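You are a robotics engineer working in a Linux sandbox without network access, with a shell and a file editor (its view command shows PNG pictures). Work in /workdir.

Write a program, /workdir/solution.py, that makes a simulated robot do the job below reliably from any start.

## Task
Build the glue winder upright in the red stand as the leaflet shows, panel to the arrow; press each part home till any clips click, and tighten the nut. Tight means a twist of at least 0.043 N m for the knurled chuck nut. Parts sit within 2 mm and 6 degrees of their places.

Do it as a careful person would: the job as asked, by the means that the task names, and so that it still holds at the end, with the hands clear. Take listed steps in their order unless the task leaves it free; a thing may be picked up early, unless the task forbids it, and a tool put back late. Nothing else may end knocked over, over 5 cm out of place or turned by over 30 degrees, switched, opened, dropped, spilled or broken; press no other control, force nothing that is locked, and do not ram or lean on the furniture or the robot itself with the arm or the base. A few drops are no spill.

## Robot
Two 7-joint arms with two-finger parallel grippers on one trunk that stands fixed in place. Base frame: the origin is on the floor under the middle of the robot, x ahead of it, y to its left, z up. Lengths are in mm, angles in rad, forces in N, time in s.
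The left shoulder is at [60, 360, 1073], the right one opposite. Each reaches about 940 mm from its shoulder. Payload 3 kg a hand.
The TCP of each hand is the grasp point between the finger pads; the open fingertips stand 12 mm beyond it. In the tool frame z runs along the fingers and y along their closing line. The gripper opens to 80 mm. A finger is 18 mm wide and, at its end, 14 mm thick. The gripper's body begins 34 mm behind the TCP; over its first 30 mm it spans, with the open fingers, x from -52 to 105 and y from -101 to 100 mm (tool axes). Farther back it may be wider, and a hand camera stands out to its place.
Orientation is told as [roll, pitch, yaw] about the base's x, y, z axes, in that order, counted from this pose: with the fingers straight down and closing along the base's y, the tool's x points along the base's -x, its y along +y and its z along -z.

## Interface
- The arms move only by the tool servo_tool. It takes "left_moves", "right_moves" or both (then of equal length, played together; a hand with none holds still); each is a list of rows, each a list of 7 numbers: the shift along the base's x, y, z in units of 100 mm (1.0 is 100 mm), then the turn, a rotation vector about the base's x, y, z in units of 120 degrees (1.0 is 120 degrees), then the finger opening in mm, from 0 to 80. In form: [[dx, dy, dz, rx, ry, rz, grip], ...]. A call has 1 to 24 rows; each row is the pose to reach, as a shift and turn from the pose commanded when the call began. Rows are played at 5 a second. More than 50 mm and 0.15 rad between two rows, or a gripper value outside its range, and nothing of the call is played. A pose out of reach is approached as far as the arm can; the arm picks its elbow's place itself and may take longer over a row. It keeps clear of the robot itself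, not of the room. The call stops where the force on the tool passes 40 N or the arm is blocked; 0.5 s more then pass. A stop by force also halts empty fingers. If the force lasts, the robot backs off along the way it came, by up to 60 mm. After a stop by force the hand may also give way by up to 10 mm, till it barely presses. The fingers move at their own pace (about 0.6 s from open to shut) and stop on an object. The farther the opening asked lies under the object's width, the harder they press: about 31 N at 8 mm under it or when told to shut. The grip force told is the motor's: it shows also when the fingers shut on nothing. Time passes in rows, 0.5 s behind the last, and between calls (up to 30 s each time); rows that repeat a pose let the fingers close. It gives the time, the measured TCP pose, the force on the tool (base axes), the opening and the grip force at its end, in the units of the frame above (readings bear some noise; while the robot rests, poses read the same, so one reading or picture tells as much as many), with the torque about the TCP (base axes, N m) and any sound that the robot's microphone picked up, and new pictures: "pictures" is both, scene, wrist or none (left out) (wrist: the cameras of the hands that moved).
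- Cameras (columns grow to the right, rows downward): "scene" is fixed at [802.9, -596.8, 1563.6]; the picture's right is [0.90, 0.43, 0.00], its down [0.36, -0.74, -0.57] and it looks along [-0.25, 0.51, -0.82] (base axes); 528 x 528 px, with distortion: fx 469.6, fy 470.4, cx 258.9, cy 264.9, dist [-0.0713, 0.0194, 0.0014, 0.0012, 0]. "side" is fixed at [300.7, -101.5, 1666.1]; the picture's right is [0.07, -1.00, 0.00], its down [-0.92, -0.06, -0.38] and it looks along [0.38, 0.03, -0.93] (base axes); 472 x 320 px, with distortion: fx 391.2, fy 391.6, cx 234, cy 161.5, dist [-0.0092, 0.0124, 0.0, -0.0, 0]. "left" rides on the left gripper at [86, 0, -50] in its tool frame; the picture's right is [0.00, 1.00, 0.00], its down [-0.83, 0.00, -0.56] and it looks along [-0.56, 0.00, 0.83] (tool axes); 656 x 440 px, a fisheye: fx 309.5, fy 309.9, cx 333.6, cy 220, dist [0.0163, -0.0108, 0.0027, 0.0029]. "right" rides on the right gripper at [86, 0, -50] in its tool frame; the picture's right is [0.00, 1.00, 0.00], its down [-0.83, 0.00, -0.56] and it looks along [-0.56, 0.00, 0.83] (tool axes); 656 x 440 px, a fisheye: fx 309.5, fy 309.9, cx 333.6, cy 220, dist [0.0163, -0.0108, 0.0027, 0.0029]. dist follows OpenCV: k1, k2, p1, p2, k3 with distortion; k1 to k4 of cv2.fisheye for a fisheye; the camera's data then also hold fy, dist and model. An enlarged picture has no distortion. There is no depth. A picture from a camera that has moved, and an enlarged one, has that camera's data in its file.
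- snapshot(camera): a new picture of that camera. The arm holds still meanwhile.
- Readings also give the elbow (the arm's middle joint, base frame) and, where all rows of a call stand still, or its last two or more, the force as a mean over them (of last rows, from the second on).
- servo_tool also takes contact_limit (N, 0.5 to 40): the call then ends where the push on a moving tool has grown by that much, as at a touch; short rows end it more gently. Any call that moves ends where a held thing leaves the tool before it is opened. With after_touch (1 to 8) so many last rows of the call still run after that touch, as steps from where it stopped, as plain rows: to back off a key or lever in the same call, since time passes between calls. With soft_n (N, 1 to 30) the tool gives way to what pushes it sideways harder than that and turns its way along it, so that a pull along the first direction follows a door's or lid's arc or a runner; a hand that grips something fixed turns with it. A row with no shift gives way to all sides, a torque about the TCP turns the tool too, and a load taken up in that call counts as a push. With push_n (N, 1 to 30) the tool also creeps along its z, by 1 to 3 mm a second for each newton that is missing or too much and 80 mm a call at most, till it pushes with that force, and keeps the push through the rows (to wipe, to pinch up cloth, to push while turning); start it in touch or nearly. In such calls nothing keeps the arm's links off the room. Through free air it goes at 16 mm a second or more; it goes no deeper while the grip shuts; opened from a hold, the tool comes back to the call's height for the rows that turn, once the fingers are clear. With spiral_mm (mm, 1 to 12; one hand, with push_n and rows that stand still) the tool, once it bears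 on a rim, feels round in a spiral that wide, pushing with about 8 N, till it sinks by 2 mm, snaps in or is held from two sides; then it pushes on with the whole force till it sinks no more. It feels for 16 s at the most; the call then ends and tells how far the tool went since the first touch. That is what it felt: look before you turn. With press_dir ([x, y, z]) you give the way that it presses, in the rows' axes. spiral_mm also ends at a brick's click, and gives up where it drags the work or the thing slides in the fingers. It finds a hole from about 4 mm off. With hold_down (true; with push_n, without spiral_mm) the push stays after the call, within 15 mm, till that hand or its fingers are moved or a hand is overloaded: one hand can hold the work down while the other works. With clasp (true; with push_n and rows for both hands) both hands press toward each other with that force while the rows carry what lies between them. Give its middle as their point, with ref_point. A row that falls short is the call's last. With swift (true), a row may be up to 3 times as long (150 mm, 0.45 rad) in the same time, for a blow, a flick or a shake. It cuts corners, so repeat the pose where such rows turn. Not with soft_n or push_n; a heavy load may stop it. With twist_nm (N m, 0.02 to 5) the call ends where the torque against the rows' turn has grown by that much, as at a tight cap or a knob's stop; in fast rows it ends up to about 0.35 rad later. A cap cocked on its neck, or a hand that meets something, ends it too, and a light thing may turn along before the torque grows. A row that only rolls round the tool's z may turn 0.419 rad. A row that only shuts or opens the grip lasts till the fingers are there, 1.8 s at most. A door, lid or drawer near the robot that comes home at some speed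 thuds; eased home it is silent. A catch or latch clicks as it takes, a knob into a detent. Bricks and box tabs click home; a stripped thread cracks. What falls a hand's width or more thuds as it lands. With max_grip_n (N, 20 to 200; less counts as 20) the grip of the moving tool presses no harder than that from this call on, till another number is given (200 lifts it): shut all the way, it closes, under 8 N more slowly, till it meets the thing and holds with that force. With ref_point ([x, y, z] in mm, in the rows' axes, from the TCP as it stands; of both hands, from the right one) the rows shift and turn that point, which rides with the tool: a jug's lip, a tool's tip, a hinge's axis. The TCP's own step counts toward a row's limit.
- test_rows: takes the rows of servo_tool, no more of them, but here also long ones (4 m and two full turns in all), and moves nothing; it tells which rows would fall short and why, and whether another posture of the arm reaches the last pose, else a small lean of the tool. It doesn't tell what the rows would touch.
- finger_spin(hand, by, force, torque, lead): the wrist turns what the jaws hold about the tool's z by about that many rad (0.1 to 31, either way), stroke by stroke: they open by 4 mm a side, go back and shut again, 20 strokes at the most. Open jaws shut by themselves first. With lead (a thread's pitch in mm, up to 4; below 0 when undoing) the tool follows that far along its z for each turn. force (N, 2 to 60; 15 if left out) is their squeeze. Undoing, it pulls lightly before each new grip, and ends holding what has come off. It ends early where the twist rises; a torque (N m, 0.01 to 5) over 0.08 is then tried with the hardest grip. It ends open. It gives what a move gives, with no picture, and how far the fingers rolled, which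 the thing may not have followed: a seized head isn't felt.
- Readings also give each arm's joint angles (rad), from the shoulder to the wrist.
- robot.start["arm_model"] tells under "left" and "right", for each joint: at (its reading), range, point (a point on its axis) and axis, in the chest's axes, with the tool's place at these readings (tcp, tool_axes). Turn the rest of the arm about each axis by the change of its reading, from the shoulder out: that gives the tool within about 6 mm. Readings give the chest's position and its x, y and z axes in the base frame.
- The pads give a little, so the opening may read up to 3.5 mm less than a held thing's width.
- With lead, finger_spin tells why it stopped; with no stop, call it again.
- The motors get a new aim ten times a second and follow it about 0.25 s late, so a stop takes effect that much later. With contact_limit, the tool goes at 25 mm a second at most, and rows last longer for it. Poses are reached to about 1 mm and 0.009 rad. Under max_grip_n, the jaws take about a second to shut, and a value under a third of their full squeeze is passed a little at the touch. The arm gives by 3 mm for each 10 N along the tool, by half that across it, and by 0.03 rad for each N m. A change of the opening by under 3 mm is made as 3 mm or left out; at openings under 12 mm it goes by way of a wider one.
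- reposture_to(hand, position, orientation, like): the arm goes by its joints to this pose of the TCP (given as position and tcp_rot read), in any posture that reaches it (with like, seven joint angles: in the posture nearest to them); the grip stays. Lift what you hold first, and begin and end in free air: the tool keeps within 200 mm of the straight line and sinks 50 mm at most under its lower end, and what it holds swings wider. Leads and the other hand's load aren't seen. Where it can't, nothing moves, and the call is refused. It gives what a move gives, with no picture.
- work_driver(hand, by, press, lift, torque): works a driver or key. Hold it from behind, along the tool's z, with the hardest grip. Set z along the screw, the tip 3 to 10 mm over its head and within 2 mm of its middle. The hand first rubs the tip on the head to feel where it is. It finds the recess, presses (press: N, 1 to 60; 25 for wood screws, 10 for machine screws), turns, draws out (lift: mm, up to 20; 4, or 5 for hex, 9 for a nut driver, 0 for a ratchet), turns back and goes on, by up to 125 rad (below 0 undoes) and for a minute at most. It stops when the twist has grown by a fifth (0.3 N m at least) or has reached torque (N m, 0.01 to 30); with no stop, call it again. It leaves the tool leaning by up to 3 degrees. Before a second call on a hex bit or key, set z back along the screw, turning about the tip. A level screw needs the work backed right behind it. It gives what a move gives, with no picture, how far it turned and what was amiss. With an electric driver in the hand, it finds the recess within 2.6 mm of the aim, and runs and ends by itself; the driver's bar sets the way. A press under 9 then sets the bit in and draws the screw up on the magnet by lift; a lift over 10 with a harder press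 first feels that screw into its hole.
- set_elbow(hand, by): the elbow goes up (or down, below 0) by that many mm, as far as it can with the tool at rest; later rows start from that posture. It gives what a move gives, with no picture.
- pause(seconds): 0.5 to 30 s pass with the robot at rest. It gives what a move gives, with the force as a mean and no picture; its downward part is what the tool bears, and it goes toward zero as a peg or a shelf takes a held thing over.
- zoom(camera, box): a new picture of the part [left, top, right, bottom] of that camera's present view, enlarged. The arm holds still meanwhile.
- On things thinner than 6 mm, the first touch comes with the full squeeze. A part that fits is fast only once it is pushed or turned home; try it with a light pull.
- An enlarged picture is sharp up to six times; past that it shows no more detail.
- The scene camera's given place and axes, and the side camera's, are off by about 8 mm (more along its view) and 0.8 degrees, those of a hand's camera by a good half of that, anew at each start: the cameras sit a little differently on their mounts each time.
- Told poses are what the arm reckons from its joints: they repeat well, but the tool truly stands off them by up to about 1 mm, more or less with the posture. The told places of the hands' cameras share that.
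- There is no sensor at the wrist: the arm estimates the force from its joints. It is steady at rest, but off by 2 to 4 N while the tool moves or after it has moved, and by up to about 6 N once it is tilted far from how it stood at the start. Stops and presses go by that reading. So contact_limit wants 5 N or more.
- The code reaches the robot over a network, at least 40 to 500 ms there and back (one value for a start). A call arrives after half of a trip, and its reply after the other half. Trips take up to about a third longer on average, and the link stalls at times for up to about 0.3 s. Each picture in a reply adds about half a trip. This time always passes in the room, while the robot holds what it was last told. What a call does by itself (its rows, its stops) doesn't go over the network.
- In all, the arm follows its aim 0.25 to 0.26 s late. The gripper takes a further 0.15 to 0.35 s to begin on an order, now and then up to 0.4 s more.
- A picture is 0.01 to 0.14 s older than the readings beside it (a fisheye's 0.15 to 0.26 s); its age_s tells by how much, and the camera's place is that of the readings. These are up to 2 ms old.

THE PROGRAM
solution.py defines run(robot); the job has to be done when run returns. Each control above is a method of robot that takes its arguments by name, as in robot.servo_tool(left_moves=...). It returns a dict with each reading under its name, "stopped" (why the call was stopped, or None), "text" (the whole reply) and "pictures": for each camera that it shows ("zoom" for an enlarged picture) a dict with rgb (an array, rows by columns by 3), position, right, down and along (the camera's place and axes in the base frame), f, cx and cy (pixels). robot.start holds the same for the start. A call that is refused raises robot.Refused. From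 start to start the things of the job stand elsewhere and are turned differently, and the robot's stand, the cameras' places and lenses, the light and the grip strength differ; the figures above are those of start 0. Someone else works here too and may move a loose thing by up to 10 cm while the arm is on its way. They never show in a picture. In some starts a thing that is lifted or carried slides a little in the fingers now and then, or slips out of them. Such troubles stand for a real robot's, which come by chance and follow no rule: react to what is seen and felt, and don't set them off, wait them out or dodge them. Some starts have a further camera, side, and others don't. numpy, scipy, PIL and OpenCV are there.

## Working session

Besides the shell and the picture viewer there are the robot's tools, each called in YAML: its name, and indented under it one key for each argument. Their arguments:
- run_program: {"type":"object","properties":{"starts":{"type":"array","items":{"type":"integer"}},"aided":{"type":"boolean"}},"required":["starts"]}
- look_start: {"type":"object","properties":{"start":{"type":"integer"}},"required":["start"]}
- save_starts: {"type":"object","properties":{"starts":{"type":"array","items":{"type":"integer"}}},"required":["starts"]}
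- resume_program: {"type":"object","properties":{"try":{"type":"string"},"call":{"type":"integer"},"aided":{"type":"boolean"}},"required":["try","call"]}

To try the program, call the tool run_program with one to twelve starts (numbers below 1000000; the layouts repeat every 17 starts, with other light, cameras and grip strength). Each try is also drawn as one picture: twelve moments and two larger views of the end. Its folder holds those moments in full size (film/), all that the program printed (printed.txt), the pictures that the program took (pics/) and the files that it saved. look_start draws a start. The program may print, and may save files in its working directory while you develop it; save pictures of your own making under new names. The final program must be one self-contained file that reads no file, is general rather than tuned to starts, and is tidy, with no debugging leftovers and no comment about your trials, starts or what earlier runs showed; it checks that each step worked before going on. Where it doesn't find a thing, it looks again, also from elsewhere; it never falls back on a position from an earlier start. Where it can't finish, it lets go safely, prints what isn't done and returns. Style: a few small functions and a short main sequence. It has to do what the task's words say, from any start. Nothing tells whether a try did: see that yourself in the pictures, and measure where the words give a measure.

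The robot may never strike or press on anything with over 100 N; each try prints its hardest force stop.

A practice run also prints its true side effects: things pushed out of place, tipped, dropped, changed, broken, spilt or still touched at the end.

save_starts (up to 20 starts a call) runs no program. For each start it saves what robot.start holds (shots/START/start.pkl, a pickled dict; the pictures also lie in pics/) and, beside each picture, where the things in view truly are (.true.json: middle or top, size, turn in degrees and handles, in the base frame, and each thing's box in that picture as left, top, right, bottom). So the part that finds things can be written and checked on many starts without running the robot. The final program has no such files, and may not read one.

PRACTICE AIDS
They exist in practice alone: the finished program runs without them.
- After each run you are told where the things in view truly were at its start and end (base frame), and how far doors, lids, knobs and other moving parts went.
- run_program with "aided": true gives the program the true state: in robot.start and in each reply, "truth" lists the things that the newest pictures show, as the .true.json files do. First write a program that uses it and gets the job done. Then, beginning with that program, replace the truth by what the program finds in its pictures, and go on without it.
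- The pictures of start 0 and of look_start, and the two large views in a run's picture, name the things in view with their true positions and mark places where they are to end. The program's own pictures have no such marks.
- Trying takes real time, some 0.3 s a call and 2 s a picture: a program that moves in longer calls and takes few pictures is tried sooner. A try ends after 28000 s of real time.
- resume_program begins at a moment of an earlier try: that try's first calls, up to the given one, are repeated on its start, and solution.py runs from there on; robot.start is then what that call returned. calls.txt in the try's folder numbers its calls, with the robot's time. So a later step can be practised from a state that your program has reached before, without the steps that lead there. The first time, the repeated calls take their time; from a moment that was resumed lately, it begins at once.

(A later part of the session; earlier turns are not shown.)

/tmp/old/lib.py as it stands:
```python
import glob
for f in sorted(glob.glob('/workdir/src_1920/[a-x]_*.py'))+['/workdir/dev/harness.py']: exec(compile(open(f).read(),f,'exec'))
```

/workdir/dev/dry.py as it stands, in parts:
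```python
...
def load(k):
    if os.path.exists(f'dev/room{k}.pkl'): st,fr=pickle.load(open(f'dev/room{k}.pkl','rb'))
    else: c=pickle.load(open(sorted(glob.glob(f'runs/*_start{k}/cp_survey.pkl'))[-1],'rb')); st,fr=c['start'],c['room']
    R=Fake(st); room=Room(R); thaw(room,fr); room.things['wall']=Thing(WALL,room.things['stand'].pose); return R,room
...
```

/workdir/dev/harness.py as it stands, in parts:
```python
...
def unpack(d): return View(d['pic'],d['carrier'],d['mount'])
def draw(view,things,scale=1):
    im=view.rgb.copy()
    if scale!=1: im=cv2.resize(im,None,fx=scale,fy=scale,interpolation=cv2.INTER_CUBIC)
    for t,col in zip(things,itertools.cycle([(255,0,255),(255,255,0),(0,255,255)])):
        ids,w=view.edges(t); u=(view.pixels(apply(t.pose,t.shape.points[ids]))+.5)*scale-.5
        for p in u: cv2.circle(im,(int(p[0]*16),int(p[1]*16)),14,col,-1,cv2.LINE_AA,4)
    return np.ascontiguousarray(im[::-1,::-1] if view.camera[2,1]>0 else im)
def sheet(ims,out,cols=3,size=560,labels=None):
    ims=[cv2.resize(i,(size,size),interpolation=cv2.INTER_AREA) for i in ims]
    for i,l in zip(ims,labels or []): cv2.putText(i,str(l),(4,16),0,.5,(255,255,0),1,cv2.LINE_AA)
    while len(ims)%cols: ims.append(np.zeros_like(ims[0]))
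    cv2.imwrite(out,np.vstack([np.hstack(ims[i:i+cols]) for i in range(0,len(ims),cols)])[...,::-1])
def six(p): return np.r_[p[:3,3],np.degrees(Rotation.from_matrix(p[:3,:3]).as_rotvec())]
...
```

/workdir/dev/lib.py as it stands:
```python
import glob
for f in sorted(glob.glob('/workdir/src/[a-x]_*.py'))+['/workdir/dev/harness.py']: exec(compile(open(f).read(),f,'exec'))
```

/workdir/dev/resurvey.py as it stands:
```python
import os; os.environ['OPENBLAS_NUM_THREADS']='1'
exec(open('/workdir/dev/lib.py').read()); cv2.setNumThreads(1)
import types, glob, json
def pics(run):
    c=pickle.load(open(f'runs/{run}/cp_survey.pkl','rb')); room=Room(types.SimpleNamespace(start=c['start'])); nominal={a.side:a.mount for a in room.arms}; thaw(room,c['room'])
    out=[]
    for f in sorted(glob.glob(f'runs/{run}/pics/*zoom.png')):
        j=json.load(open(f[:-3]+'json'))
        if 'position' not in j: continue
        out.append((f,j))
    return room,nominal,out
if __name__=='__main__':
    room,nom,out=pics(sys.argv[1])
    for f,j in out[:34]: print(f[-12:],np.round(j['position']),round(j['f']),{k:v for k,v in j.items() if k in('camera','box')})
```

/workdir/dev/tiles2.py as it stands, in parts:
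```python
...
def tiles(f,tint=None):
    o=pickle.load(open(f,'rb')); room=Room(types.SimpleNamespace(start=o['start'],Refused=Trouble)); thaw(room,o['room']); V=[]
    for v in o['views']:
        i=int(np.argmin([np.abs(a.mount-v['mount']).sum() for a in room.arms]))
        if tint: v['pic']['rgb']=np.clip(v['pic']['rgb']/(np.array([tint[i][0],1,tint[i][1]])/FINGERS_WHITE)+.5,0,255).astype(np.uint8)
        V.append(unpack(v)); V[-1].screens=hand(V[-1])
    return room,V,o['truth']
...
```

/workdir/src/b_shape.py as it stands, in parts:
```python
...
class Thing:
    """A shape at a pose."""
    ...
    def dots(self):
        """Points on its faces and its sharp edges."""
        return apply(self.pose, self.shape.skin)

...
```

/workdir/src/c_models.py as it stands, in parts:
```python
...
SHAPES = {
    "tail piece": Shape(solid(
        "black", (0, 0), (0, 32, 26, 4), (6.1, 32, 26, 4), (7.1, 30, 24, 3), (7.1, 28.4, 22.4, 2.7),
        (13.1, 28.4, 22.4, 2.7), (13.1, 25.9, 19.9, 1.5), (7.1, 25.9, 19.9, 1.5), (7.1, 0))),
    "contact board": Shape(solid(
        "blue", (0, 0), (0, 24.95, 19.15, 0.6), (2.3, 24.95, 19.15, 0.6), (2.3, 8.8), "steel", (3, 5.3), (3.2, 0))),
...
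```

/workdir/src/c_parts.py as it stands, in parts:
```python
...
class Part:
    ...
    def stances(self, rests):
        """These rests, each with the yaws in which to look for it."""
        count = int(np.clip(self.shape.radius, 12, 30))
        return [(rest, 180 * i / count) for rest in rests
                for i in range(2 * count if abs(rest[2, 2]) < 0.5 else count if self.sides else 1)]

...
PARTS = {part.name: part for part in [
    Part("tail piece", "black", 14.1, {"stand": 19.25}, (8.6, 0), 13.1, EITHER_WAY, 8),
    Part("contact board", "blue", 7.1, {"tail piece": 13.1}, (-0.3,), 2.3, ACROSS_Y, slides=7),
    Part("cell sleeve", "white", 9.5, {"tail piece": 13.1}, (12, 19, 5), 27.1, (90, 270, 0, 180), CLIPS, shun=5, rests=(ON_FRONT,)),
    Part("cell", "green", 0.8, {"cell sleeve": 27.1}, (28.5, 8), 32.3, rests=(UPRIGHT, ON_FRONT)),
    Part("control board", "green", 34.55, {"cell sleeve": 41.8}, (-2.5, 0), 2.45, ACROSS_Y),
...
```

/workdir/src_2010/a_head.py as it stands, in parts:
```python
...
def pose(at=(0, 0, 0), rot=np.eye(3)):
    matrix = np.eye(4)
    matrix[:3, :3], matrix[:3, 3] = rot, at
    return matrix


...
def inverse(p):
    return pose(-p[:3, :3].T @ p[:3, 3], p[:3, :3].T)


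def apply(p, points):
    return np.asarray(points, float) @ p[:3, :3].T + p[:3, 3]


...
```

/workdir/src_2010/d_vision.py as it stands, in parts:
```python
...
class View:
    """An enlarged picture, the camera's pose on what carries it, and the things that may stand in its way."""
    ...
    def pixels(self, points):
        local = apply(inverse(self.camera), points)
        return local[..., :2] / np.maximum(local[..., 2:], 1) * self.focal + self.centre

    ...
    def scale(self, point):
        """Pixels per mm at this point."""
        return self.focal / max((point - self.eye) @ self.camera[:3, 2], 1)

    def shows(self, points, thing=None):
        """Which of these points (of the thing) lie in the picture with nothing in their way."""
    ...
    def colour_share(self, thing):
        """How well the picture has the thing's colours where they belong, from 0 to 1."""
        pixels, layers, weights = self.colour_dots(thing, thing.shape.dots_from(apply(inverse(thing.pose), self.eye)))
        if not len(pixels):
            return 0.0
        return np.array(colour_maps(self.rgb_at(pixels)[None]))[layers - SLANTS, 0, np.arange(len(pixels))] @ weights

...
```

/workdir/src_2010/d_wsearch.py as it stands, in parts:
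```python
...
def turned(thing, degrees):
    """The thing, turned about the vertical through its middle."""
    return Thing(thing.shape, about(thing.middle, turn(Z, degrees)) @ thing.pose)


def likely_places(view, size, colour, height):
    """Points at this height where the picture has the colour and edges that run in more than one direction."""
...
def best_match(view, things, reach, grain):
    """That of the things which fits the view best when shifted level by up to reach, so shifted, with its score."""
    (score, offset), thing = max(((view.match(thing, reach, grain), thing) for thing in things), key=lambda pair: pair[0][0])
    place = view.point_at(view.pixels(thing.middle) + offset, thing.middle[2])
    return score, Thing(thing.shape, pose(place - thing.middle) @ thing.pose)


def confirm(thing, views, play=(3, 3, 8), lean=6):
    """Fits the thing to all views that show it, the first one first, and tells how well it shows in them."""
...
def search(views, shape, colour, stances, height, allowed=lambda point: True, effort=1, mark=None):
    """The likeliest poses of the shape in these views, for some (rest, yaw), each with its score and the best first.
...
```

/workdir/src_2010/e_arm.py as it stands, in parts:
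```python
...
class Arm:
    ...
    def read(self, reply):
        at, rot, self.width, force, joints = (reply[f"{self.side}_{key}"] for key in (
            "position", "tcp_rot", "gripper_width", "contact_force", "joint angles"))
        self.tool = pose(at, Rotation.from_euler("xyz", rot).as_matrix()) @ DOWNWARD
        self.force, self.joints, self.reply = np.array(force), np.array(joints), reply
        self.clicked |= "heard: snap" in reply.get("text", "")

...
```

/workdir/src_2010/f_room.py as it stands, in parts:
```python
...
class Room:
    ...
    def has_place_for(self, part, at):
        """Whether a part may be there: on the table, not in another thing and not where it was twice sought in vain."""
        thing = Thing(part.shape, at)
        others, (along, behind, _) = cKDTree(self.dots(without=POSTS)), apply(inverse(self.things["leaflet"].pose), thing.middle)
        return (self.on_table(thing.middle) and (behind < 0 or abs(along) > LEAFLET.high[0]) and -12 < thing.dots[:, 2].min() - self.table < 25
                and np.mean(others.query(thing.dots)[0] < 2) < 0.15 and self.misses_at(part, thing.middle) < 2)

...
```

```bash
cd /workdir; F='^  File\|^    return\|^Traceback\|^    [a-z~]*[ (]'; sed -n '1,$p' runs/044_start74/log.txt | grep -v "$F" | cut -c1-190 | head -70; echo ==== 73; f=runs/044_start73/log.txt; head -3 $f; a=$(grep -n "checkpoint nose piece" $f | cut -d: -f1); sed -n "${a},\$p" $f | grep -v "$F" | cut -c1-190 | head -70; for s in 109 88 76 78; do echo "== $s"; grep -E "Trouble:|Refused|refold|missing|   # .*(out of reach|stopped)" runs/044_start$s/log.txt | grep -v "changed by as much" | cut -c1-190 | head -14; done
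```

```text
missing []
TRUTH 
checkpoint survey call 67 t None cpu 49 MB 503
TRUTH 
checkpoint clear_round_stand call 67 t None cpu 49 MB 503
tail piece left 0/0 last []
  shown 0.69
 measure tail piece True moved [ 0.61  0.23 -0.23] 0.4 [722.6  161.87 739.89   0.     0.    27.6 ] low 0.20 
tail piece left 0/0 last []
    home_in [0.3  0.33 1.66] [1.1 0.3 0.5] None
    home_in [-0.1  -0.17  0.46] [1.  1.  0.5] None
    home_in [-0.3  -0.07  0.16] [ 1.6 -1.7  1.4] None
  width 21.2 of 22.4 31.9
 sight 82 moved [-0.03  0.05  0.07  0.12  0.05 -0.03] build [0.16 0.02 0.05] in stand [-0.3   0.01 27.21  0.12 -0.12  0.1 ] last [0. 0. 0. 0. 0. 0.] 0.53
 sight 85 moved [ 0.01 -0.01 -0.   -0.08 -0.01 -0.04] build [ 0.25 -0.11  0.03] in stand [ 0.58 -0.37 22.28  0.04 -0.13  0.06] last [0. 0. 0. 0. 0. 0.] 0.52
  peck stand [-0.42  0.28 16.48 -0.13  0.27 -0.34] h -2.77 [ 1.7 -1.6  0.8]
   press from 2.38
   press gone [ 0.   0.  -2.2] lag [ 0.24 -0.1   0.53] [-0.4  0.8  1.6] 21.2 0.2
   press gone [ 0.3 -0.3 -2.5] lag [ 0.54 -0.4   2.73] [-2.   1.7  6.4] 21.2 0.2
   press gone [ 0.4 -0.3 -2.5] lag [ 1.37 -0.96  3.93] [-2.1  0.8  8.6] 21.2 0.3
 sight 94 moved [-0.12  0.01  0.26  0.11 -0.15  0.12] build [-0.1   0.27  0.17] in stand [ 0.02  0.18 14.17 -0.02  0.06 -0.22] last [0. 0. 0. 0. 0. 0.] 0.56
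SEATED tail piece [ 0.02  0.18  0.07 -0.02  0.06 -0.22] 0.56 
TRUTH 
checkpoint tail piece call 94 t None cpu 53 MB 503
contact board left 180/0 last []
  shown 0.47
 measure contact board True moved [-0.01  0.58  0.03] 4.1 [503.91  79.79 752.02  -0.     0.   135.01] low 7.32 
contact board left 180/0 last []
    home_in [-0.01  0.01  2.63] [-0.2 -1.7  1. ] None
    home_in [ 0.09  0.21 -0.67] [ 1.  -0.2  0.3] None
    home_in [-0.31 -0.09  0.63] [ 1.  -0.2  0.5] None
    home_in [-0.11  0.01 -0.47] [ 1.9  1.6 -0.1] None
    home_in [ 0.69  0.11 -0.37] [ 1.1 -0.3  0. ] None
    home_in [0.29 0.01 0.63] [ 0.4 -0.8  0.9] None
  width 18.1 of 19.2 18.4
   # 109 servo_tool stopped in row 8 (left hand): the held thing left the tool; the commanded pose is now the measured one
TROUBLE Traceback (most recent call last):
    hold_over(room, move)
    ~~~~~~~~~^^^^^^^^^^^^
    room.move(arm, over(room, arm, goal @ inverse(arm.load.pose), arm.width, 7))
    ~~~~~~~~~^^^^^^^^^^^^^^^^^^^^^^^^^^^^^^^^^^^^^^^^^^^^^^^^^^^^^^^^^^^^^^^^^^^
<run_path>.Trouble: the left arm was stopped in row 8 (left hand): the held thing left the tool; the commanded pose is now the measured one

 sight 119 moved [ 1.47  0.08 -1.79 -2.26 -0.09  0.21] build [-0.23 -0.11  0.  ] in stand [ 1.59  0.5  19.47 -2.28 -0.02 -0.01] last [ 0.28  0.23 14.16 -0.05  0.05 -0.03] 0.03
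contact board NO WAY [630.69 126.54 743.18  26.62 177.49   0.16]
TROUBLE Traceback (most recent call last):
<run_path>.Trouble: there is no way to bring the contact board to its place

contact board NO WAY [630.94 126.65 742.92  26.64 177.6    0.14]
TROUBLE Traceback (most recent call last):
<run_path>.Trouble: there is no way to bring the contact board to its place

TROUBLE Traceback (most recent call last):
<run_path>.Trouble: the contact board is nowhere to be seen

contact board NO WAY [630.16 126.68 744.45  26.7  175.22  -2.61]
TROUBLE Traceback (most recent call last):
<run_path>.Trouble: there is no way to bring the contact board to its place

TROUBLE Traceback (most recent call last):
<run_path>.Trouble: the contact board is nowhere to be seen

contact board NO WAY [629.67 126.08 744.71  26.46 174.77  -0.46]
TROUBLE Traceback (most recent call last):
<run_path>.Trouble: there is no way to bring the contact board to its place

TROUBLE Traceback (most recent call last):
<run_path>.Trouble: the contact board is nowhere to be seen

TRUTH 
==== 73
missing ['chuck body']
TRUTH 
checkpoint survey call 121 t None cpu 85 MB 646
checkpoint nose piece call 443 t None cpu 137 MB 646
TROUBLE Traceback (most recent call last):
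<run_path>.Trouble: the chuck body is nowhere to be seen

TROUBLE Traceback (most recent call last):
<run_path>.Trouble: the chuck body is nowhere to be seen

TROUBLE Traceback (most recent call last):
<run_path>.Trouble: the chuck body is nowhere to be seen

TROUBLE Traceback (most recent call last):
<run_path>.Trouble: the chuck body is nowhere to be seen

TROUBLE Traceback (most recent call last):
<run_path>.Trouble: the chuck body is nowhere to be seen

TROUBLE Traceback (most recent call last):
<run_path>.Trouble: the chuck body is nowhere to be seen

TROUBLE Traceback (most recent call last):
<run_path>.Trouble: the chuck body is nowhere to be seen

TROUBLE Traceback (most recent call last):
<run_path>.Trouble: the chuck body is nowhere to be seen

TRUTH 
checkpoint withdraw call 892 t 1952.3 cpu 281 MB 646
== 109
missing []
   # 472 servo_tool stopped in row 2 (right hand): the force on the tool passed its limit at 40 N (the readings are from after the stop); the commanded pose is now the measured one
   # 576 servo_tool right hand out of reach, approached as far as the arm can: row 9 (row 9: the arm would meet the other arm; short by 10.0 mm and 0.0 rad)
== 88
missing []
   # 284 servo_tool left hand out of reach, approached as far as the arm can: row 12 (row 12: joint 1, 7 at its end (1 is at the shoulder); short by 5.0 mm and 0.0 rad)
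   # 285 servo_tool left hand out of reach, approached as far as the arm can: row 3 (row 3: joint 1, 7 at its end (1 is at the shoulder); short by 5.0 mm and 0.0 rad)
   # 286 servo_tool left hand out of reach, approached as far as the arm can: row 3 (row 3: joint 1, 7 at its end (1 is at the shoulder); short by 5.0 mm and 0.017 rad)
   # 287 servo_tool left hand out of reach, approached as far as the arm can: row 2 (row 2: joint 1, 7 at its end (1 is at the shoulder); short by 4.0 mm and 0.017 rad)
   # 288 servo_tool left hand out of reach, approached as far as the arm can: row 2 (row 2: joint 1, 7 at its end (1 is at the shoulder); short by 4.0 mm and 0.017 rad)
   # 289 servo_tool left hand out of reach, approached as far as the arm can: row 2 (row 2: joint 1, 7 at its end (1 is at the shoulder); short by 4.0 mm and 0.017 rad)
<run_path>.Trouble: something is in the way of the left hand
== 76
missing []
<run_path>.Trouble: something is in the way of the right hand
<run_path>.Trouble: something is in the way of the right hand
<run_path>.Trouble: something is in the way of the right hand
  refold right [ 1.81 -0.93 -1.04  2.43 -1.13  1.08  0.92] [ 0.42  0.2   0.16  1.74 -0.03  1.19  0.17]
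   # 557 servo_tool stopped in row 2 (left hand): the force on the tool passed its limit at 40 N (the readings are from after the stop); the commanded pose is now the measured one
== 78
missing []
<run_path>.Trouble: something is in the way of the right hand
<run_path>.Trouble: something is in the way of the right hand
```

```bash
cd /workdir; cat > /tmp/t1.py <<'E'
exec(open('/workdir/dev/lib.py').read())
import sys
d=pickle.load(open('/workdir/runs/044_start73/tiles.pkl','rb'))
views=[unpack(v) for v in d['views']]
c=np.array([383,232,746.]); S=d['room']['things']['stand']; print(apply(inverse(S),c))
ims=[]
part=PARTS['chuck body']
for i,v in enumerate(views):
    px=v.pixels(c)
    print(i,px,v.eye)
    if v.shows(c[None])[0]:
        x,y=px.astype(int); s=v.scale(c)
        pl=likely_places(v,3,'gold',743)
        dd=np.linalg.norm(pl[:,:2]-c[:2],axis=1)
        print(i,px,v.rgb.shape,'scale %.2f'%s,'places',len(pl),dd.round(0)[:12])
        crop=v.rgb[max(y-40,0):y+40,max(x-40,0):x+40]; ims.append(crop.copy())
        ims.append(v.rgb)
if ims: sheet(ims,'/tmp/a.jpg',cols=2,size=450)
for s,t in search(views,part.shape,'gold',part.stances(part.rests),743,effort=3)[:5]: print(s,t.middle)
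import glob
for f in sorted(glob.glob('/workdir/runs/0[34]*/cp_survey.pkl')):
    r=pickle.load(open(f,'rb'))['room']['things']; S=r['stand']
    P=np.array([apply(inverse(S),apply(p,SHAPES[n].middle)) for n,p in r.items() if n in PARTS])
    print(f[14:26],P.min(axis=0)[:2].round(),P.max(axis=0)[:2].round(),end=' | ')
E
timeout 200 python3 /tmp/t1.py;  F='^  File\|^    return\|^Traceback\|^    [a-z~]*[ (]'; for s in 76 78; do echo; grep -B19 "Trouble: something" runs/044_start$s/log.txt | grep -v "$F" | cut -c1-150; done
```

```text
[-257.94  -90.99    6.08]
0 [464.93 373.43] [ 267.58  231.42 1053.26]
0 [464.93 373.43] (656, 656, 3) scale 2.18 places 2 [ 8. 10.]
1 [179.75 222.28] [ 301.07  308.69 1030.79]
1 [179.75 222.28] (656, 656, 3) scale 2.53 places 4 [  5.  11. 187.   8.]
2 [-122.81 -149.73] [ 397.19  370.28 1031.1 ]
3 [   1.6  -695.54] [ 512.65  287.35 1030.4 ]
4 [ 322.58 -237.74] [ 422.08  219.06 1031.22]
5 [ 602.43 -117.04] [ 341.96  155.46 1031.2 ]
6 [  500.11 -1386.58] [ 540.54  119.65 1030.4 ]
7 [   92.89 -2319.79] [ 630.05  192.63 1030.44]
8 [   277.27 -17030.45] [701.85 109.02 999.3 ]
9 [1143.6   297.89] [ 446.65 -127.94 1030.69]
10 [2184.62 -676.72] [ 648.88 -121.03 1031.2 ]
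11 [1902.78 -171.83] [ 545.37 -207.99 1031.24]
0.4174849400421762 [1122.47  -23.31  753.38]
0.35741829202278264 [384.22 231.24 740.62]
0.32691115440576546 [1005.68 -181.99  748.76]
0.32118620416602794 [1095.67    7.38  748.66]
0.22232604211093002 [1120.72  -24.22  754.71]
038_start39/ [-257. -192.] [267. 169.] | 038_start40/ [-265. -177.] [208. 113.] | 038_start41/ [-257. -195.] [216. 121.] | 038_start42/ [-274. -189.] [206. 127.] | 038_start46/ [-238. -215.] [197. 131.] | 038_start48/ [-278. -188.] [235. 121.] | 039_start47/ [-207. -185.] [186. 115.] | 039_start49/ [-204. -198.] [229. 100.] | 039_start50/ [-255. -176.] [218.  97.] | 039_start51/ [-219. -178.] [300. 125.] | 040_start58/ [-257. -194.] [216. 120.] | 040_start59/ [-274. -189.] [206. 128.] | 040_start61/ [-257. -167.] [211. 133.] | 040_start62/ [-217. -192.] [190. 146.] | 040_start63/ [-237. -214.] [197. 131.] | 040_start66/ [-204. -198.] [229. 100.] | 042_start65/ [-278. -188.] [235. 123.] | 042_start68/ [-222. -179.] [299. 125.] | 042_start70/ [-255. -190.] [186. 147.] | 042_start72/ [-256. -191.] [276. 158.] | 042_start75/ [-257. -195.] [216. 120.] | 042_start83/ [-204. -197.] [229. 100.] | 043_start100 [-203. -196.] [229. 101.] | 043_start69/ [-185. -179.] [170. 139.] | 043_start71/ [-259. -198.] [221. 177.] | 043_start77/ [-258. -181.] [297. 143.] | 043_start82/ [-279. -188.] [236. 122.] | 043_start92/ [-258. -195.] [216. 121.] | 044_start109 [-257. -194.] [215. 121.] | 044_start73/ [-250. -193.] [269. 168.] | 044_start74/ [-265. -178.] [208. 113.] | 044_start76/ [-274. -189.] [207. 128.] | 044_start78/ [-257. -167.] [211. 133.] | 044_start88/ [-259. -200.] [221. 177.] | 
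 measure cell sleeve True moved [-0.66 -0.79  0.54] 0.9 [538.95 160.35 753.34  76.02  60.36  40.93] low -0.51 
cell sleeve right 90/120 stopover [424.93  26.67 754.63  87.75 -23.51 -23.51] []
  shown 0.37
 measure cell sleeve True moved [-0.53  0.06 -0.2 ] 0.9 [538.35 160.27 753.01  75.12  60.85  40.86] low -0.80 
cell sleeve right 90/135 stopover [417.74  28.8  754.63  90.     0.     0.  ] []
   # 134 servo_tool stopped in row 7 (right hand): the force on the tool changed by as much as was asked; the commanded pose now lies on the row's lin
    home_in [ 0.82  0.98 14.25] [-1.  1.  1.] TOUCH
TROUBLE Traceback (most recent call last):
    ~~~~^^^^^^^^^^^^
<run_path>.Trouble: something is in the way of the right hand
--
 measure cell sleeve True moved [ 0.44 -0.87  0.55] 1.7 [539.05 159.95 753.6   76.07  59.55  39.74] low -0.21 
cell sleeve right 90/120 stopover [424.93  26.67 754.63  87.75 -23.51 -23.51] []
  shown 0.56
 measure cell sleeve True moved [-0.39  0.07 -0.52] 0.5 [538.6  159.89 753.16  75.96  60.1   39.83] low -0.79 
cell sleeve right 90/120 stopover [424.93  26.67 754.63  87.75 -23.51 -23.51] []
   # 151 servo_tool stopped in row 8 (right hand): the force on the tool changed by as much as was asked; the commanded pose now lies on the row's lin
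    home_in [-0.48  2.07 13.76] [0.8 1.1 3. ] TOUCH
TROUBLE Traceback (most recent call last):
    ~~~~^^^^^^^^^^^^
<run_path>.Trouble: something is in the way of the right hand

cell sleeve right 270/-120 stopover [416.98  -0.16 754.63   0.   127.28 127.28] []
  shown 0.37
 measure cell sleeve True moved [ 0.21 -0.7   0.38] 1.1 [538.92 159.47 753.33  76.13  58.88  39.73] low -0.28 
cell sleeve right 270/-120 stopover [416.98  -0.16 754.63   0.   127.28 127.28] []
   # 162 servo_tool stopped in row 8 (right hand): the force on the tool changed by as much as was asked; the commanded pose now lies on the row's lin
    home_in [ 0.26  2.83 12.86] [-1.8  0.2  0.4] TOUCH
TROUBLE Traceback (most recent call last):
    ~~~~^^^^^^^^^^^^
<run_path>.Trouble: something is in the way of the right hand

checkpoint nose piece call 426 t None cpu 167 MB 506
chuck body right 270/-90 stopover [ 564.04 -254.24  746.21   69.28   69.28   69.28] []
  shown 0.50
 measure chuck body True moved [-0.63  0.09  1.62] 178.8 [ 600.94 -250.08  745.59  -68.81   70.02  -70.02] low -0.61 
chuck body right 90/-50 last []
   # 433 servo_tool stopped in row 8 (right hand): the force on the tool changed by as much as was asked; the commanded pose now lies on the row's lin
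    home_in [ 0.48 -0.58  4.65] [-0.3 -0.8 -0.3] TOUCH
TROUBLE Traceback (most recent call last):
    ~~~~^^^^^^^^^^^^
<run_path>.Trouble: something is in the way of the right hand

chuck body right 90/-50 last []
  shown 0.52
 measure chuck body True moved [-0.15  0.28  0.21] 0.1 [ 600.79 -249.82  745.8   -68.85   69.94  -69.94] low -0.40 
chuck body right 90/-50 last []
   # 442 servo_tool stopped in row 8 (right hand): the force on the tool changed by as much as was asked; the commanded pose now lies on the row's lin
    home_in [ 0.43 -0.56  4.14] [-0.9 -1.2  1.5] TOUCH
TROUBLE Traceback (most recent call last):
    ~~~~^^^^^^^^^^^^
<run_path>.Trouble: something is in the way of the right hand
```

View /tmp/a.jpg

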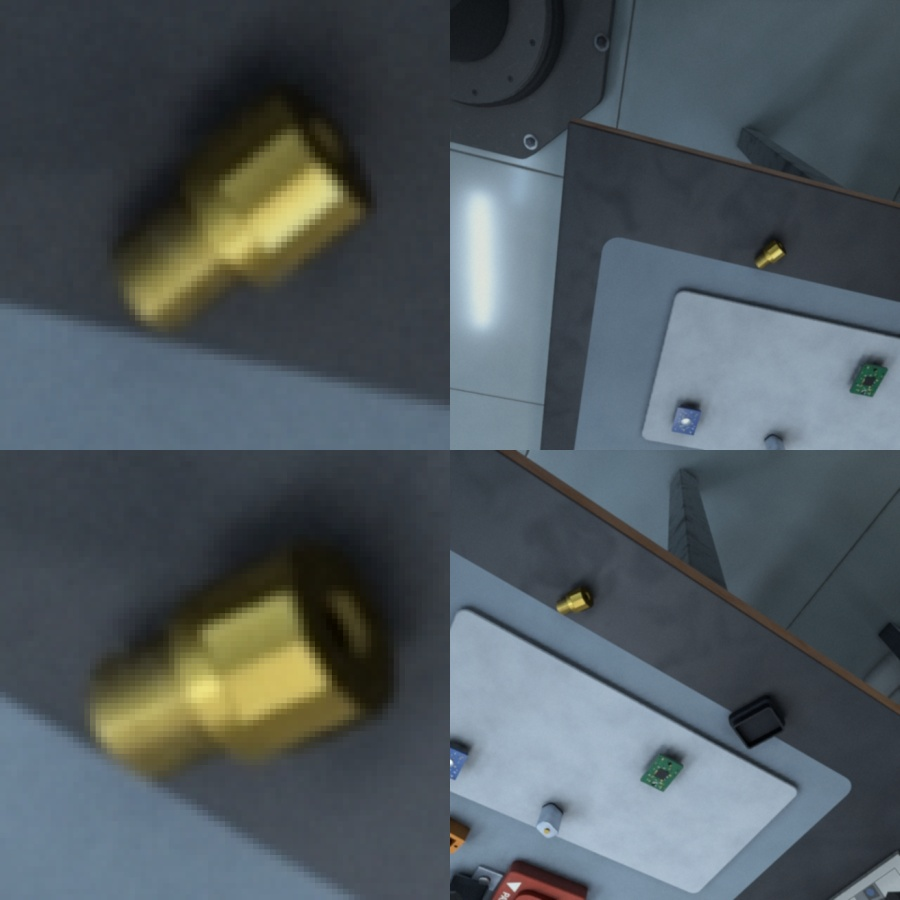

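```bash
cd /workdir; cat > /tmp/t3.py <<'E'
import sys; sys.argv=sys.argv[:1]; __name__='x'
exec(open('/workdir/dev/resurvey.py').read())
run='044_start73'
room,nom,out=pics(run)
d=pickle.load(open(f'/workdir/runs/{run}/tiles.pkl','rb')); views=[unpack(v) for v in d['views']]
part=PARTS['chuck body']; c=np.array([383,232,746.])
cands=[(s,t) for s,t in search(views,part.shape,'gold',part.stances(part.rests),743,room.on_table,effort=1)]
for s,t in cands: print('%.2f'%s,t.middle,six(t.pose)[3:],room.has_place_for(part,t.pose),t.dots[:,2].min()-room.table)
ims=[]
print(len(out),[o[0][-12:] for o in out[:40]])
for f,j in out[:60]:
    cam=pose(j['position'],np.transpose([j['right'],j['down'],j['along']]))
    if np.linalg.norm(cam[:3,3]-c)>300 or j['f']<1200: continue
    arm=room.arms[0]
    rgb=cv2.imread(f)[...,::-1]
    v=View(dict(rgb=np.clip(rgb/arm.tint,0,255).astype(np.uint8),f=j['f'],cx=j['cx'],cy=j['cy']),cam@inverse(nom['left']),arm.mount)
    if not v.shows(c[None])[0]: continue
    t=Thing(part.shape,cands[0][1].pose.copy())
    t.pose=best_match(v,[turned(t,y) for y in (0,-5,5,180,175,185)],12,.5)[1].pose
    print(f[-12:],'second %.2f'%confirm(t,[v],play=(3,3,1)),v.colour_share(t),t.middle); ims.append(draw(v,[t]))
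if ims: sheet(ims[:4],'/tmp/a.jpg',cols=2,size=450)
E
timeout 200 python3 /tmp/t3.py; ls runs/044_start73/pics | wc -l; sed -n 55,125p runs/044_start73/calls.txt | awk '{printf "%s:%s ",$1,$4}'
```

```text
694
55:zoom 56:servo_tool 57:zoom 58:servo_tool 59:zoom 60:servo_tool 61:zoom 62:servo_tool 63:zoom 64:servo_tool 65:zoom 66:servo_tool 67:zoom 68:servo_tool 69:zoom 70:servo_tool 71:servo_tool 72:zoom 73:servo_tool 74:zoom 75:servo_tool 76:zoom 77:servo_tool 78:zoom 79:servo_tool 80:zoom 81:servo_tool 82:zoom 83:servo_tool 84:zoom 85:servo_tool 86:zoom 87:servo_tool 88:zoom 89:servo_tool 90:servo_tool 91:zoom 92:servo_tool 93:zoom 94:servo_tool 95:zoom 96:servo_tool 97:servo_tool 98:zoom 99:servo_tool 100:zoom 101:servo_tool 102:zoom 103:servo_tool 104:zoom 105:servo_tool 106:zoom 107:servo_tool 108:zoom 109:servo_tool 110:zoom 111:servo_tool 112:zoom 113:servo_tool 114:zoom 115:servo_tool 116:servo_tool 117:zoom 118:servo_tool 119:zoom 120:servo_tool 121:zoom 122:servo_tool 123:servo_tool 124:zoom 125:servo_tool Traceback (most recent call last):
  File "/tmp/t3.py", line 4, in <module>
    room,nom,out=pics(run)
                 ~~~~^^^^^
  File "<string>", line 5, in pics
  File "/workdir/src/f_room.py", line 37, in __init__
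    self.arms, self.refusal = [Arm(robot, side) for side in ("left", "right")], robot.Refused
                                                                                ^^^^^^^^^^^^^
AttributeError: 'types.SimpleNamespace' object has no attribute 'Refused'
```

```bash
cd /workdir; sed -i "s/SimpleNamespace(start=c\['start'\])/SimpleNamespace(start=c['start'],Refused=Exception)/" dev/resurvey.py; timeout 200 python3 /tmp/t3.py
```

```text
0.36 [384.22 231.24 740.62] [89.02  6.83  7.14] True -5.376745438250282
0.20 [381.23 233.08 746.24] [88.31 -1.2  -1.61] True 0.095093213262885
0.20 [380.65 233.16 748.12] [89.46 -1.43 -1.5 ] True 2.1629585000135876
0.17 [717.99 154.17 748.08] [ 89.18 -24.52 -24.68] False 2.1817664311629414
0.16 [716.96 155.49 747.85] [63.96 73.17 73.24] False 1.7257196664626235
0.16 [712.11 157.13 747.03] [ 34.53 106.08 105.87] False 1.1360188768771877
343 ['002_zoom.png', '005_zoom.png', '007_zoom.png', '011_zoom.png', '014_zoom.png', '016_zoom.png', '019_zoom.png', '023_zoom.png', '026_zoom.png', '030_zoom.png', '033_zoom.png', '035_zoom.png', '038_zoom.png', '042_zoom.png', '045_zoom.png', '048_zoom.png', '050_zoom.png', '053_zoom.png', '055_zoom.png', '058_zoom.png', '060_zoom.png', '063_zoom.png', '065_zoom.png', '068_zoom.png', '072_zoom.png', '074_zoom.png', '077_zoom.png', '080_zoom.png', '082_zoom.png', '085_zoom.png', '087_zoom.png', '090_zoom.png', '094_zoom.png', '096_zoom.png', '098_zoom.png', '101_zoom.png', '103_zoom.png', '105_zoom.png', '108_zoom.png', '110_zoom.png']
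```

```bash
cd /workdir; sed -i "s/    if np.linalg.norm(cam\[:3,3\]-c)>300 or j\['f'\]<1200: continue/    off=np.degrees(np.arccos(unit(c-cam[:3,3])@cam[:3,2])); print(f[-12:-9],round(j['f']),round(np.linalg.norm(cam[:3,3]-c)),round(off),end=' | ')\n    if off>5: continue/" /tmp/t3.py; timeout 200 python3 /tmp/t3.py | tail -n +8; grep -E "^(5[0-9]|6[0-9]) " runs/044_start73/joints.txt
```

```text
002 304 418 34 | 005 304 634 47 | 007 1147 318 55 | 011 1290 331 52 | 014 395 331 52 | 016 1281 447 33 | 019 468 447 33 | 023 1281 250 63 | 026 573 250 63 | 030 1281 250 64 | 033 395 250 64 | 035 1282 346 51 | 038 470 346 51 | 042 1281 337 52 | 045 573 337 52 | 048 674 331 19 | 050 732 309 18 | 053 736 318 44 | 055 732 317 57 | 058 733 289 41 | 060 733 300 39 | 063 733 343 67 | 065 733 377 74 | 068 746 423 87 | 072 729 468 48 | 074 729 532 70 | 077 728 554 66 | 080 1824 246 35 | 082 2175 492 47 | 085 1400 282 54 | 087 1596 188 35 | 090 1859 228 41 | 094 670 302 20 | 096 733 280 20 | 098 732 296 48 | 101 733 299 62 | 103 733 265 45 | 105 732 275 42 | 108 732 329 72 | 110 736 367 79 | 112 743 424 91 | 116 729 449 51 | 118 729 521 74 | 120 729 542 69 | 124 732 435 8 | 126 732 397 16 | 128 736 392 36 | 131 733 380 46 | 133 733 366 33 | 135 733 378 31 | 137 732 394 56 | 140 732 418 63 | 142 729 501 78 | 145 729 534 41 | 148 729 572 62 | 150 729 600 58 | 154 1041 148 59 | 156 1042 206 45 | 164 812 216 95 | 165 2395 503 37 | 51 servo left [ 0.14  0.9   0.4   1.06 -0.34  1.24  0.14] [778.  80. 950.] [ 348.  288. 1209.] try_move go_to_see
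53 servo left [-0.5  -0.48  0.14  2.48  0.07  1.13 -0.41] [ 436.  496. 1096.] [   2.  315. 1391.] try_move park
54 servo right [ 0.68  0.08 -0.14  2.2   0.02  0.86 -0.01] [525. -84. 987.] [ 150. -303. 1382.] try_move go_to_see
56 servo right [ 0.54  0.64 -0.21  1.36  0.14  1.15 -0.08] [732. -90. 987.] [ 287. -244. 1277.] try_move go_to_see
58 servo right [ 0.55  0.24 -0.27  1.98  0.08  0.92 -0.06] [ 631. -184.  988.] [ 202. -298. 1360.] try_move go_to_see
60 servo left [-0.32  0.01  0.93  2.61 -0.02  0.52  0.78] [418. 106. 892.] [ 131.  314. 1388.] try_move go_to_see
62 servo right [ 0.52  0.43 -0.07  1.95  0.04  0.76 -0.78] [618. -88. 899.] [ 243. -263. 1326.] try_move go_to_see
64 servo left [-0.37  0.11  0.88  2.3  -0.12  0.77  0.08] [512. 104. 959.] [ 163.  331. 1382.] try_move go_to_see
66 servo left [-0.52 -0.1   0.71  2.75  0.15  0.47  0.67] [446. 296. 882.] [ 112.  328. 1394.] try_move go_to_see
68 servo left [-0.46  0.14  0.9   2.48 -0.2   0.58  0.92] [484. 149. 894.] [ 175.  345. 1378.] try_move go_to_see
```

```bash
cd /workdir; grep -n -A9 "def reaches" src/i_plan.py; cat dev/tumble.py; cat dev/res.sh; sed -n 105,145p runs/044_start74/calls.txt | awk '{printf "%s:%s ",$1,$4}'; cat dev/dry.py | head -60
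```

```text
108:    def reaches(self, arm, tool, lift=shift(z=50)):
109-        """Whether the arm gets there, and so lifted too."""
110-        key = arm.side, lift.tobytes(), self.spare.sum(), tool.round(1).tobytes()
111-        if key not in self.reached:
112-            joints = arm.chain.reach(tool, self.spare)
113-            self.reached[key] = (joints is not None and self.room.links_leeway(arm, joints, self.everything) > 0
114-                                 and arm.chain.solve(lift @ tool, joints, SPARE_AT_LEAST / 2) is not None)
115-        return self.reached[key]
116-
117-    def holds_at(self, at, leans):
import sys; args=sys.argv[1:]; sys.argv=sys.argv[:1]; todo=args
exec(open('dev/why3.py').read())
# each part in each rest at a free place: is there a way?
for k in todo:
  for n,part in [x for x in PARTS.items() if x[0] in os.environ.get('P',x[0]).split(',')]:
    out=[]
    for rn,rest in (('up',UPRIGHT),('down',UPSIDE_DOWN),('front',ON_FRONT),('side',ON_SIDE)):
        if rn=='down' and n=='collet' or rn=='side' and not part.sides or n in('contact board','control board') and rn!='up' or n=='rod' and rn!='front': continue
        R,room=load(k); LINE.clear()
        for m,p in PARTS.items():
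            if m==n: break
            room.things[m]=Thing(p.shape,room.things[p.base].pose@shift(z=p.seat)); room.built.append(m)
        if n not in room.things: continue
        spots=Planner(room,part).free_spots(); spot=spots[rng.integers(len(spots))]
        room.things[n]=resting(part.shape,rest,rng.uniform(0,360),spot); t0=time.time()
        try: build_in(room,part); res=' '.join(l.split(':')[1] for l in LINE)
        except Trouble as e: res='!!! '+' '.join(l.split(':')[1] for l in LINE)+' '+str(e)[:40]
        out.append('%s: %s%s'%(rn,res,' (%.0fs)'%(time.time()-t0) if time.time()-t0>8 else ''))
    print(k,n,' | '.join(out),flush=True)
#!/bin/bash
# res.sh runfolder tag
cd /workdir; k=${1##*start}; cp runs/$1/cp_$2.pkl dev/resume$k.pkl; python3 -c "import pickle;print('$1',pickle.load(open('dev/resume$k.pkl','rb'))['calls'])"
105:servo_tool 106:servo_tool 107:servo_tool 108:servo_tool 109:servo_tool 110:servo_tool 111:servo_tool 112:servo_tool 113:servo_tool 114:servo_tool 115:servo_tool 116:zoom 117:servo_tool 118:zoom 119:zoom 120:servo_tool 121:servo_tool 122:zoom 123:servo_tool 124:zoom 125:servo_tool 126:zoom 127:servo_tool 128:zoom 129:servo_tool 130:servo_tool 131:servo_tool 132:servo_tool 133:servo_tool 134:zoom 135:servo_tool 136:zoom 137:servo_tool 138:zoom 139:servo_tool 140:zoom 141:servo_tool 142:servo_tool 143:servo_tool 144:servo_tool 145:servo_tool import os; os.environ['OPENBLAS_NUM_THREADS']='1'
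exec(open('/workdir/dev/lib.py').read()); cv2.setNumThreads(1)
import types, glob, collections, traceback
STEP=2.5; DEPTH=5
class Fake:
    class Refused(Exception): pass
    def __init__(s,start):
        s.start=start; s.o=dict(start); s.ch={k:Chain(start,k) for k in('left','right')}; s.calls=0; s.rows=0; s.short=0; s.held={}
        for c in s.ch.values(): c.low=c.low-0.02; c.high=c.high+0.02
        s.cmd={k:pose(start[k+'_position'],Rotation.from_euler('xyz',start[k+'_tcp_rot']).as_matrix())@DOWNWARD for k in s.ch}
    def put(s,k,tool,j):
        s.cmd[k]=tool; s.o.update({k+'_position':tool[:3,3],k+'_tcp_rot':Rotation.from_matrix((tool@inverse(DOWNWARD))[:3,:3]).as_euler('xyz'),k+'_joint angles':j,'stopped':None})
    def reposture_to(s,hand,position,orientation,like):
        s.calls+=1; s.rows+=25; s.rep=getattr(s,'rep',0)+1
        s.put(hand,pose(position,Rotation.from_euler('xyz',orientation).as_matrix())@DOWNWARD,np.array(like)); return dict(s.o)
    def servo_tool(s,**kw):
        s.calls+=1
        for k in s.ch:
            rows=kw.get(k+'_moves')
            if not rows: continue
            assert len(rows)<=24
            s.rows+=len(rows)+2.5; c0=last=s.cmd[k]; j=np.array(s.o[k+'_joint angles'])
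            for r in rows:
                t=pose(c0[:3,3]+100*np.array(r[:3]),Rotation.from_rotvec(np.radians(120)*np.array(r[3:6])).as_matrix()@c0[:3,:3])
                assert distance(t,last)<=50 and np.radians(angle(t,last))<=.15,('row',distance(t,last),angle(t,last))
                n=s.ch[k].solve(t,j,0,25)
                if n is None: s.short+=1; s.where=traceback.extract_stack()[-4].name
                else: j=n
                last=t
            s.put(k,last,j); s.o[k+'_gripper_width']=max(rows[-1][6],s.held.get(k,0))
        return dict(s.o)
def load(k):
    if os.path.exists(f'dev/room{k}.pkl'): st,fr=pickle.load(open(f'dev/room{k}.pkl','rb'))
    else: c=pickle.load(open(sorted(glob.glob(f'runs/*_start{k}/cp_survey.pkl'))[-1],'rb')); st,fr=c['start'],c['room']
    R=Fake(st); room=Room(R); thaw(room,fr); room.things['wall']=Thing(WALL,room.things['stand'].pose); return R,room
rng=np.random.default_rng(int(os.environ.get('SEED',0)))
Room.look=lambda s,*a,**k: types.SimpleNamespace(colour_share=lambda t:1)
def lock_on(sights,loose,reach):
    for t in loose: t.pose=pose(rng.normal(0,.3,3))@t.pose
fit=lambda sights,*a,**k: np.ones(len(sights))
right_way_round=best_of=lambda views,thing,*a,**k: lock_on(0,[thing],0)
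sight=lambda *a,**k:.6
def press(arm,force,depth): arm.go(path(arm.aim,shift(z=DEPTH-depth)@arm.aim))
_grip,_let=grip,let_go
LINE=[]
def grip(room,move):
    room.arms[0].robot.held[move.arm.side]=move.grasp.width-1; _grip(room,move)
    LINE.append('%s:%s%s%s'%(move.grasp.part.name[:3]+move.grasp.part.name[-1],move.arm.side[0],label(move.grasp),'' if move.last or move.goal is None else '>up' if move.goal[2,2]>.9 else '>lay'))
def let_go(room,arm): arm.robot.held[arm.side]=0; return _let(room,arm)
def note(*a):
    if os.environ.get('V'): print(*a)
_stroke=Spanner.stroke
def stroke(s):
    _stroke(s)
    if not LINE[-1].startswith('arc'): LINE.append('arc%s%d'%(s.arm.side[0],s.length))
    return s.turned>THREAD
Spanner.stroke=stroke
LEAN=[0]
def sight_in_build(room,arm,part,thing):
    if part.name=='rod' and 'nut' in room.built and LEAN[0]: LEAN[0]=0; thing.pose=thing.pose@turn(Z,a:=rng.uniform(0,360))@turn(X,5.5)@turn(Z,-a)
```

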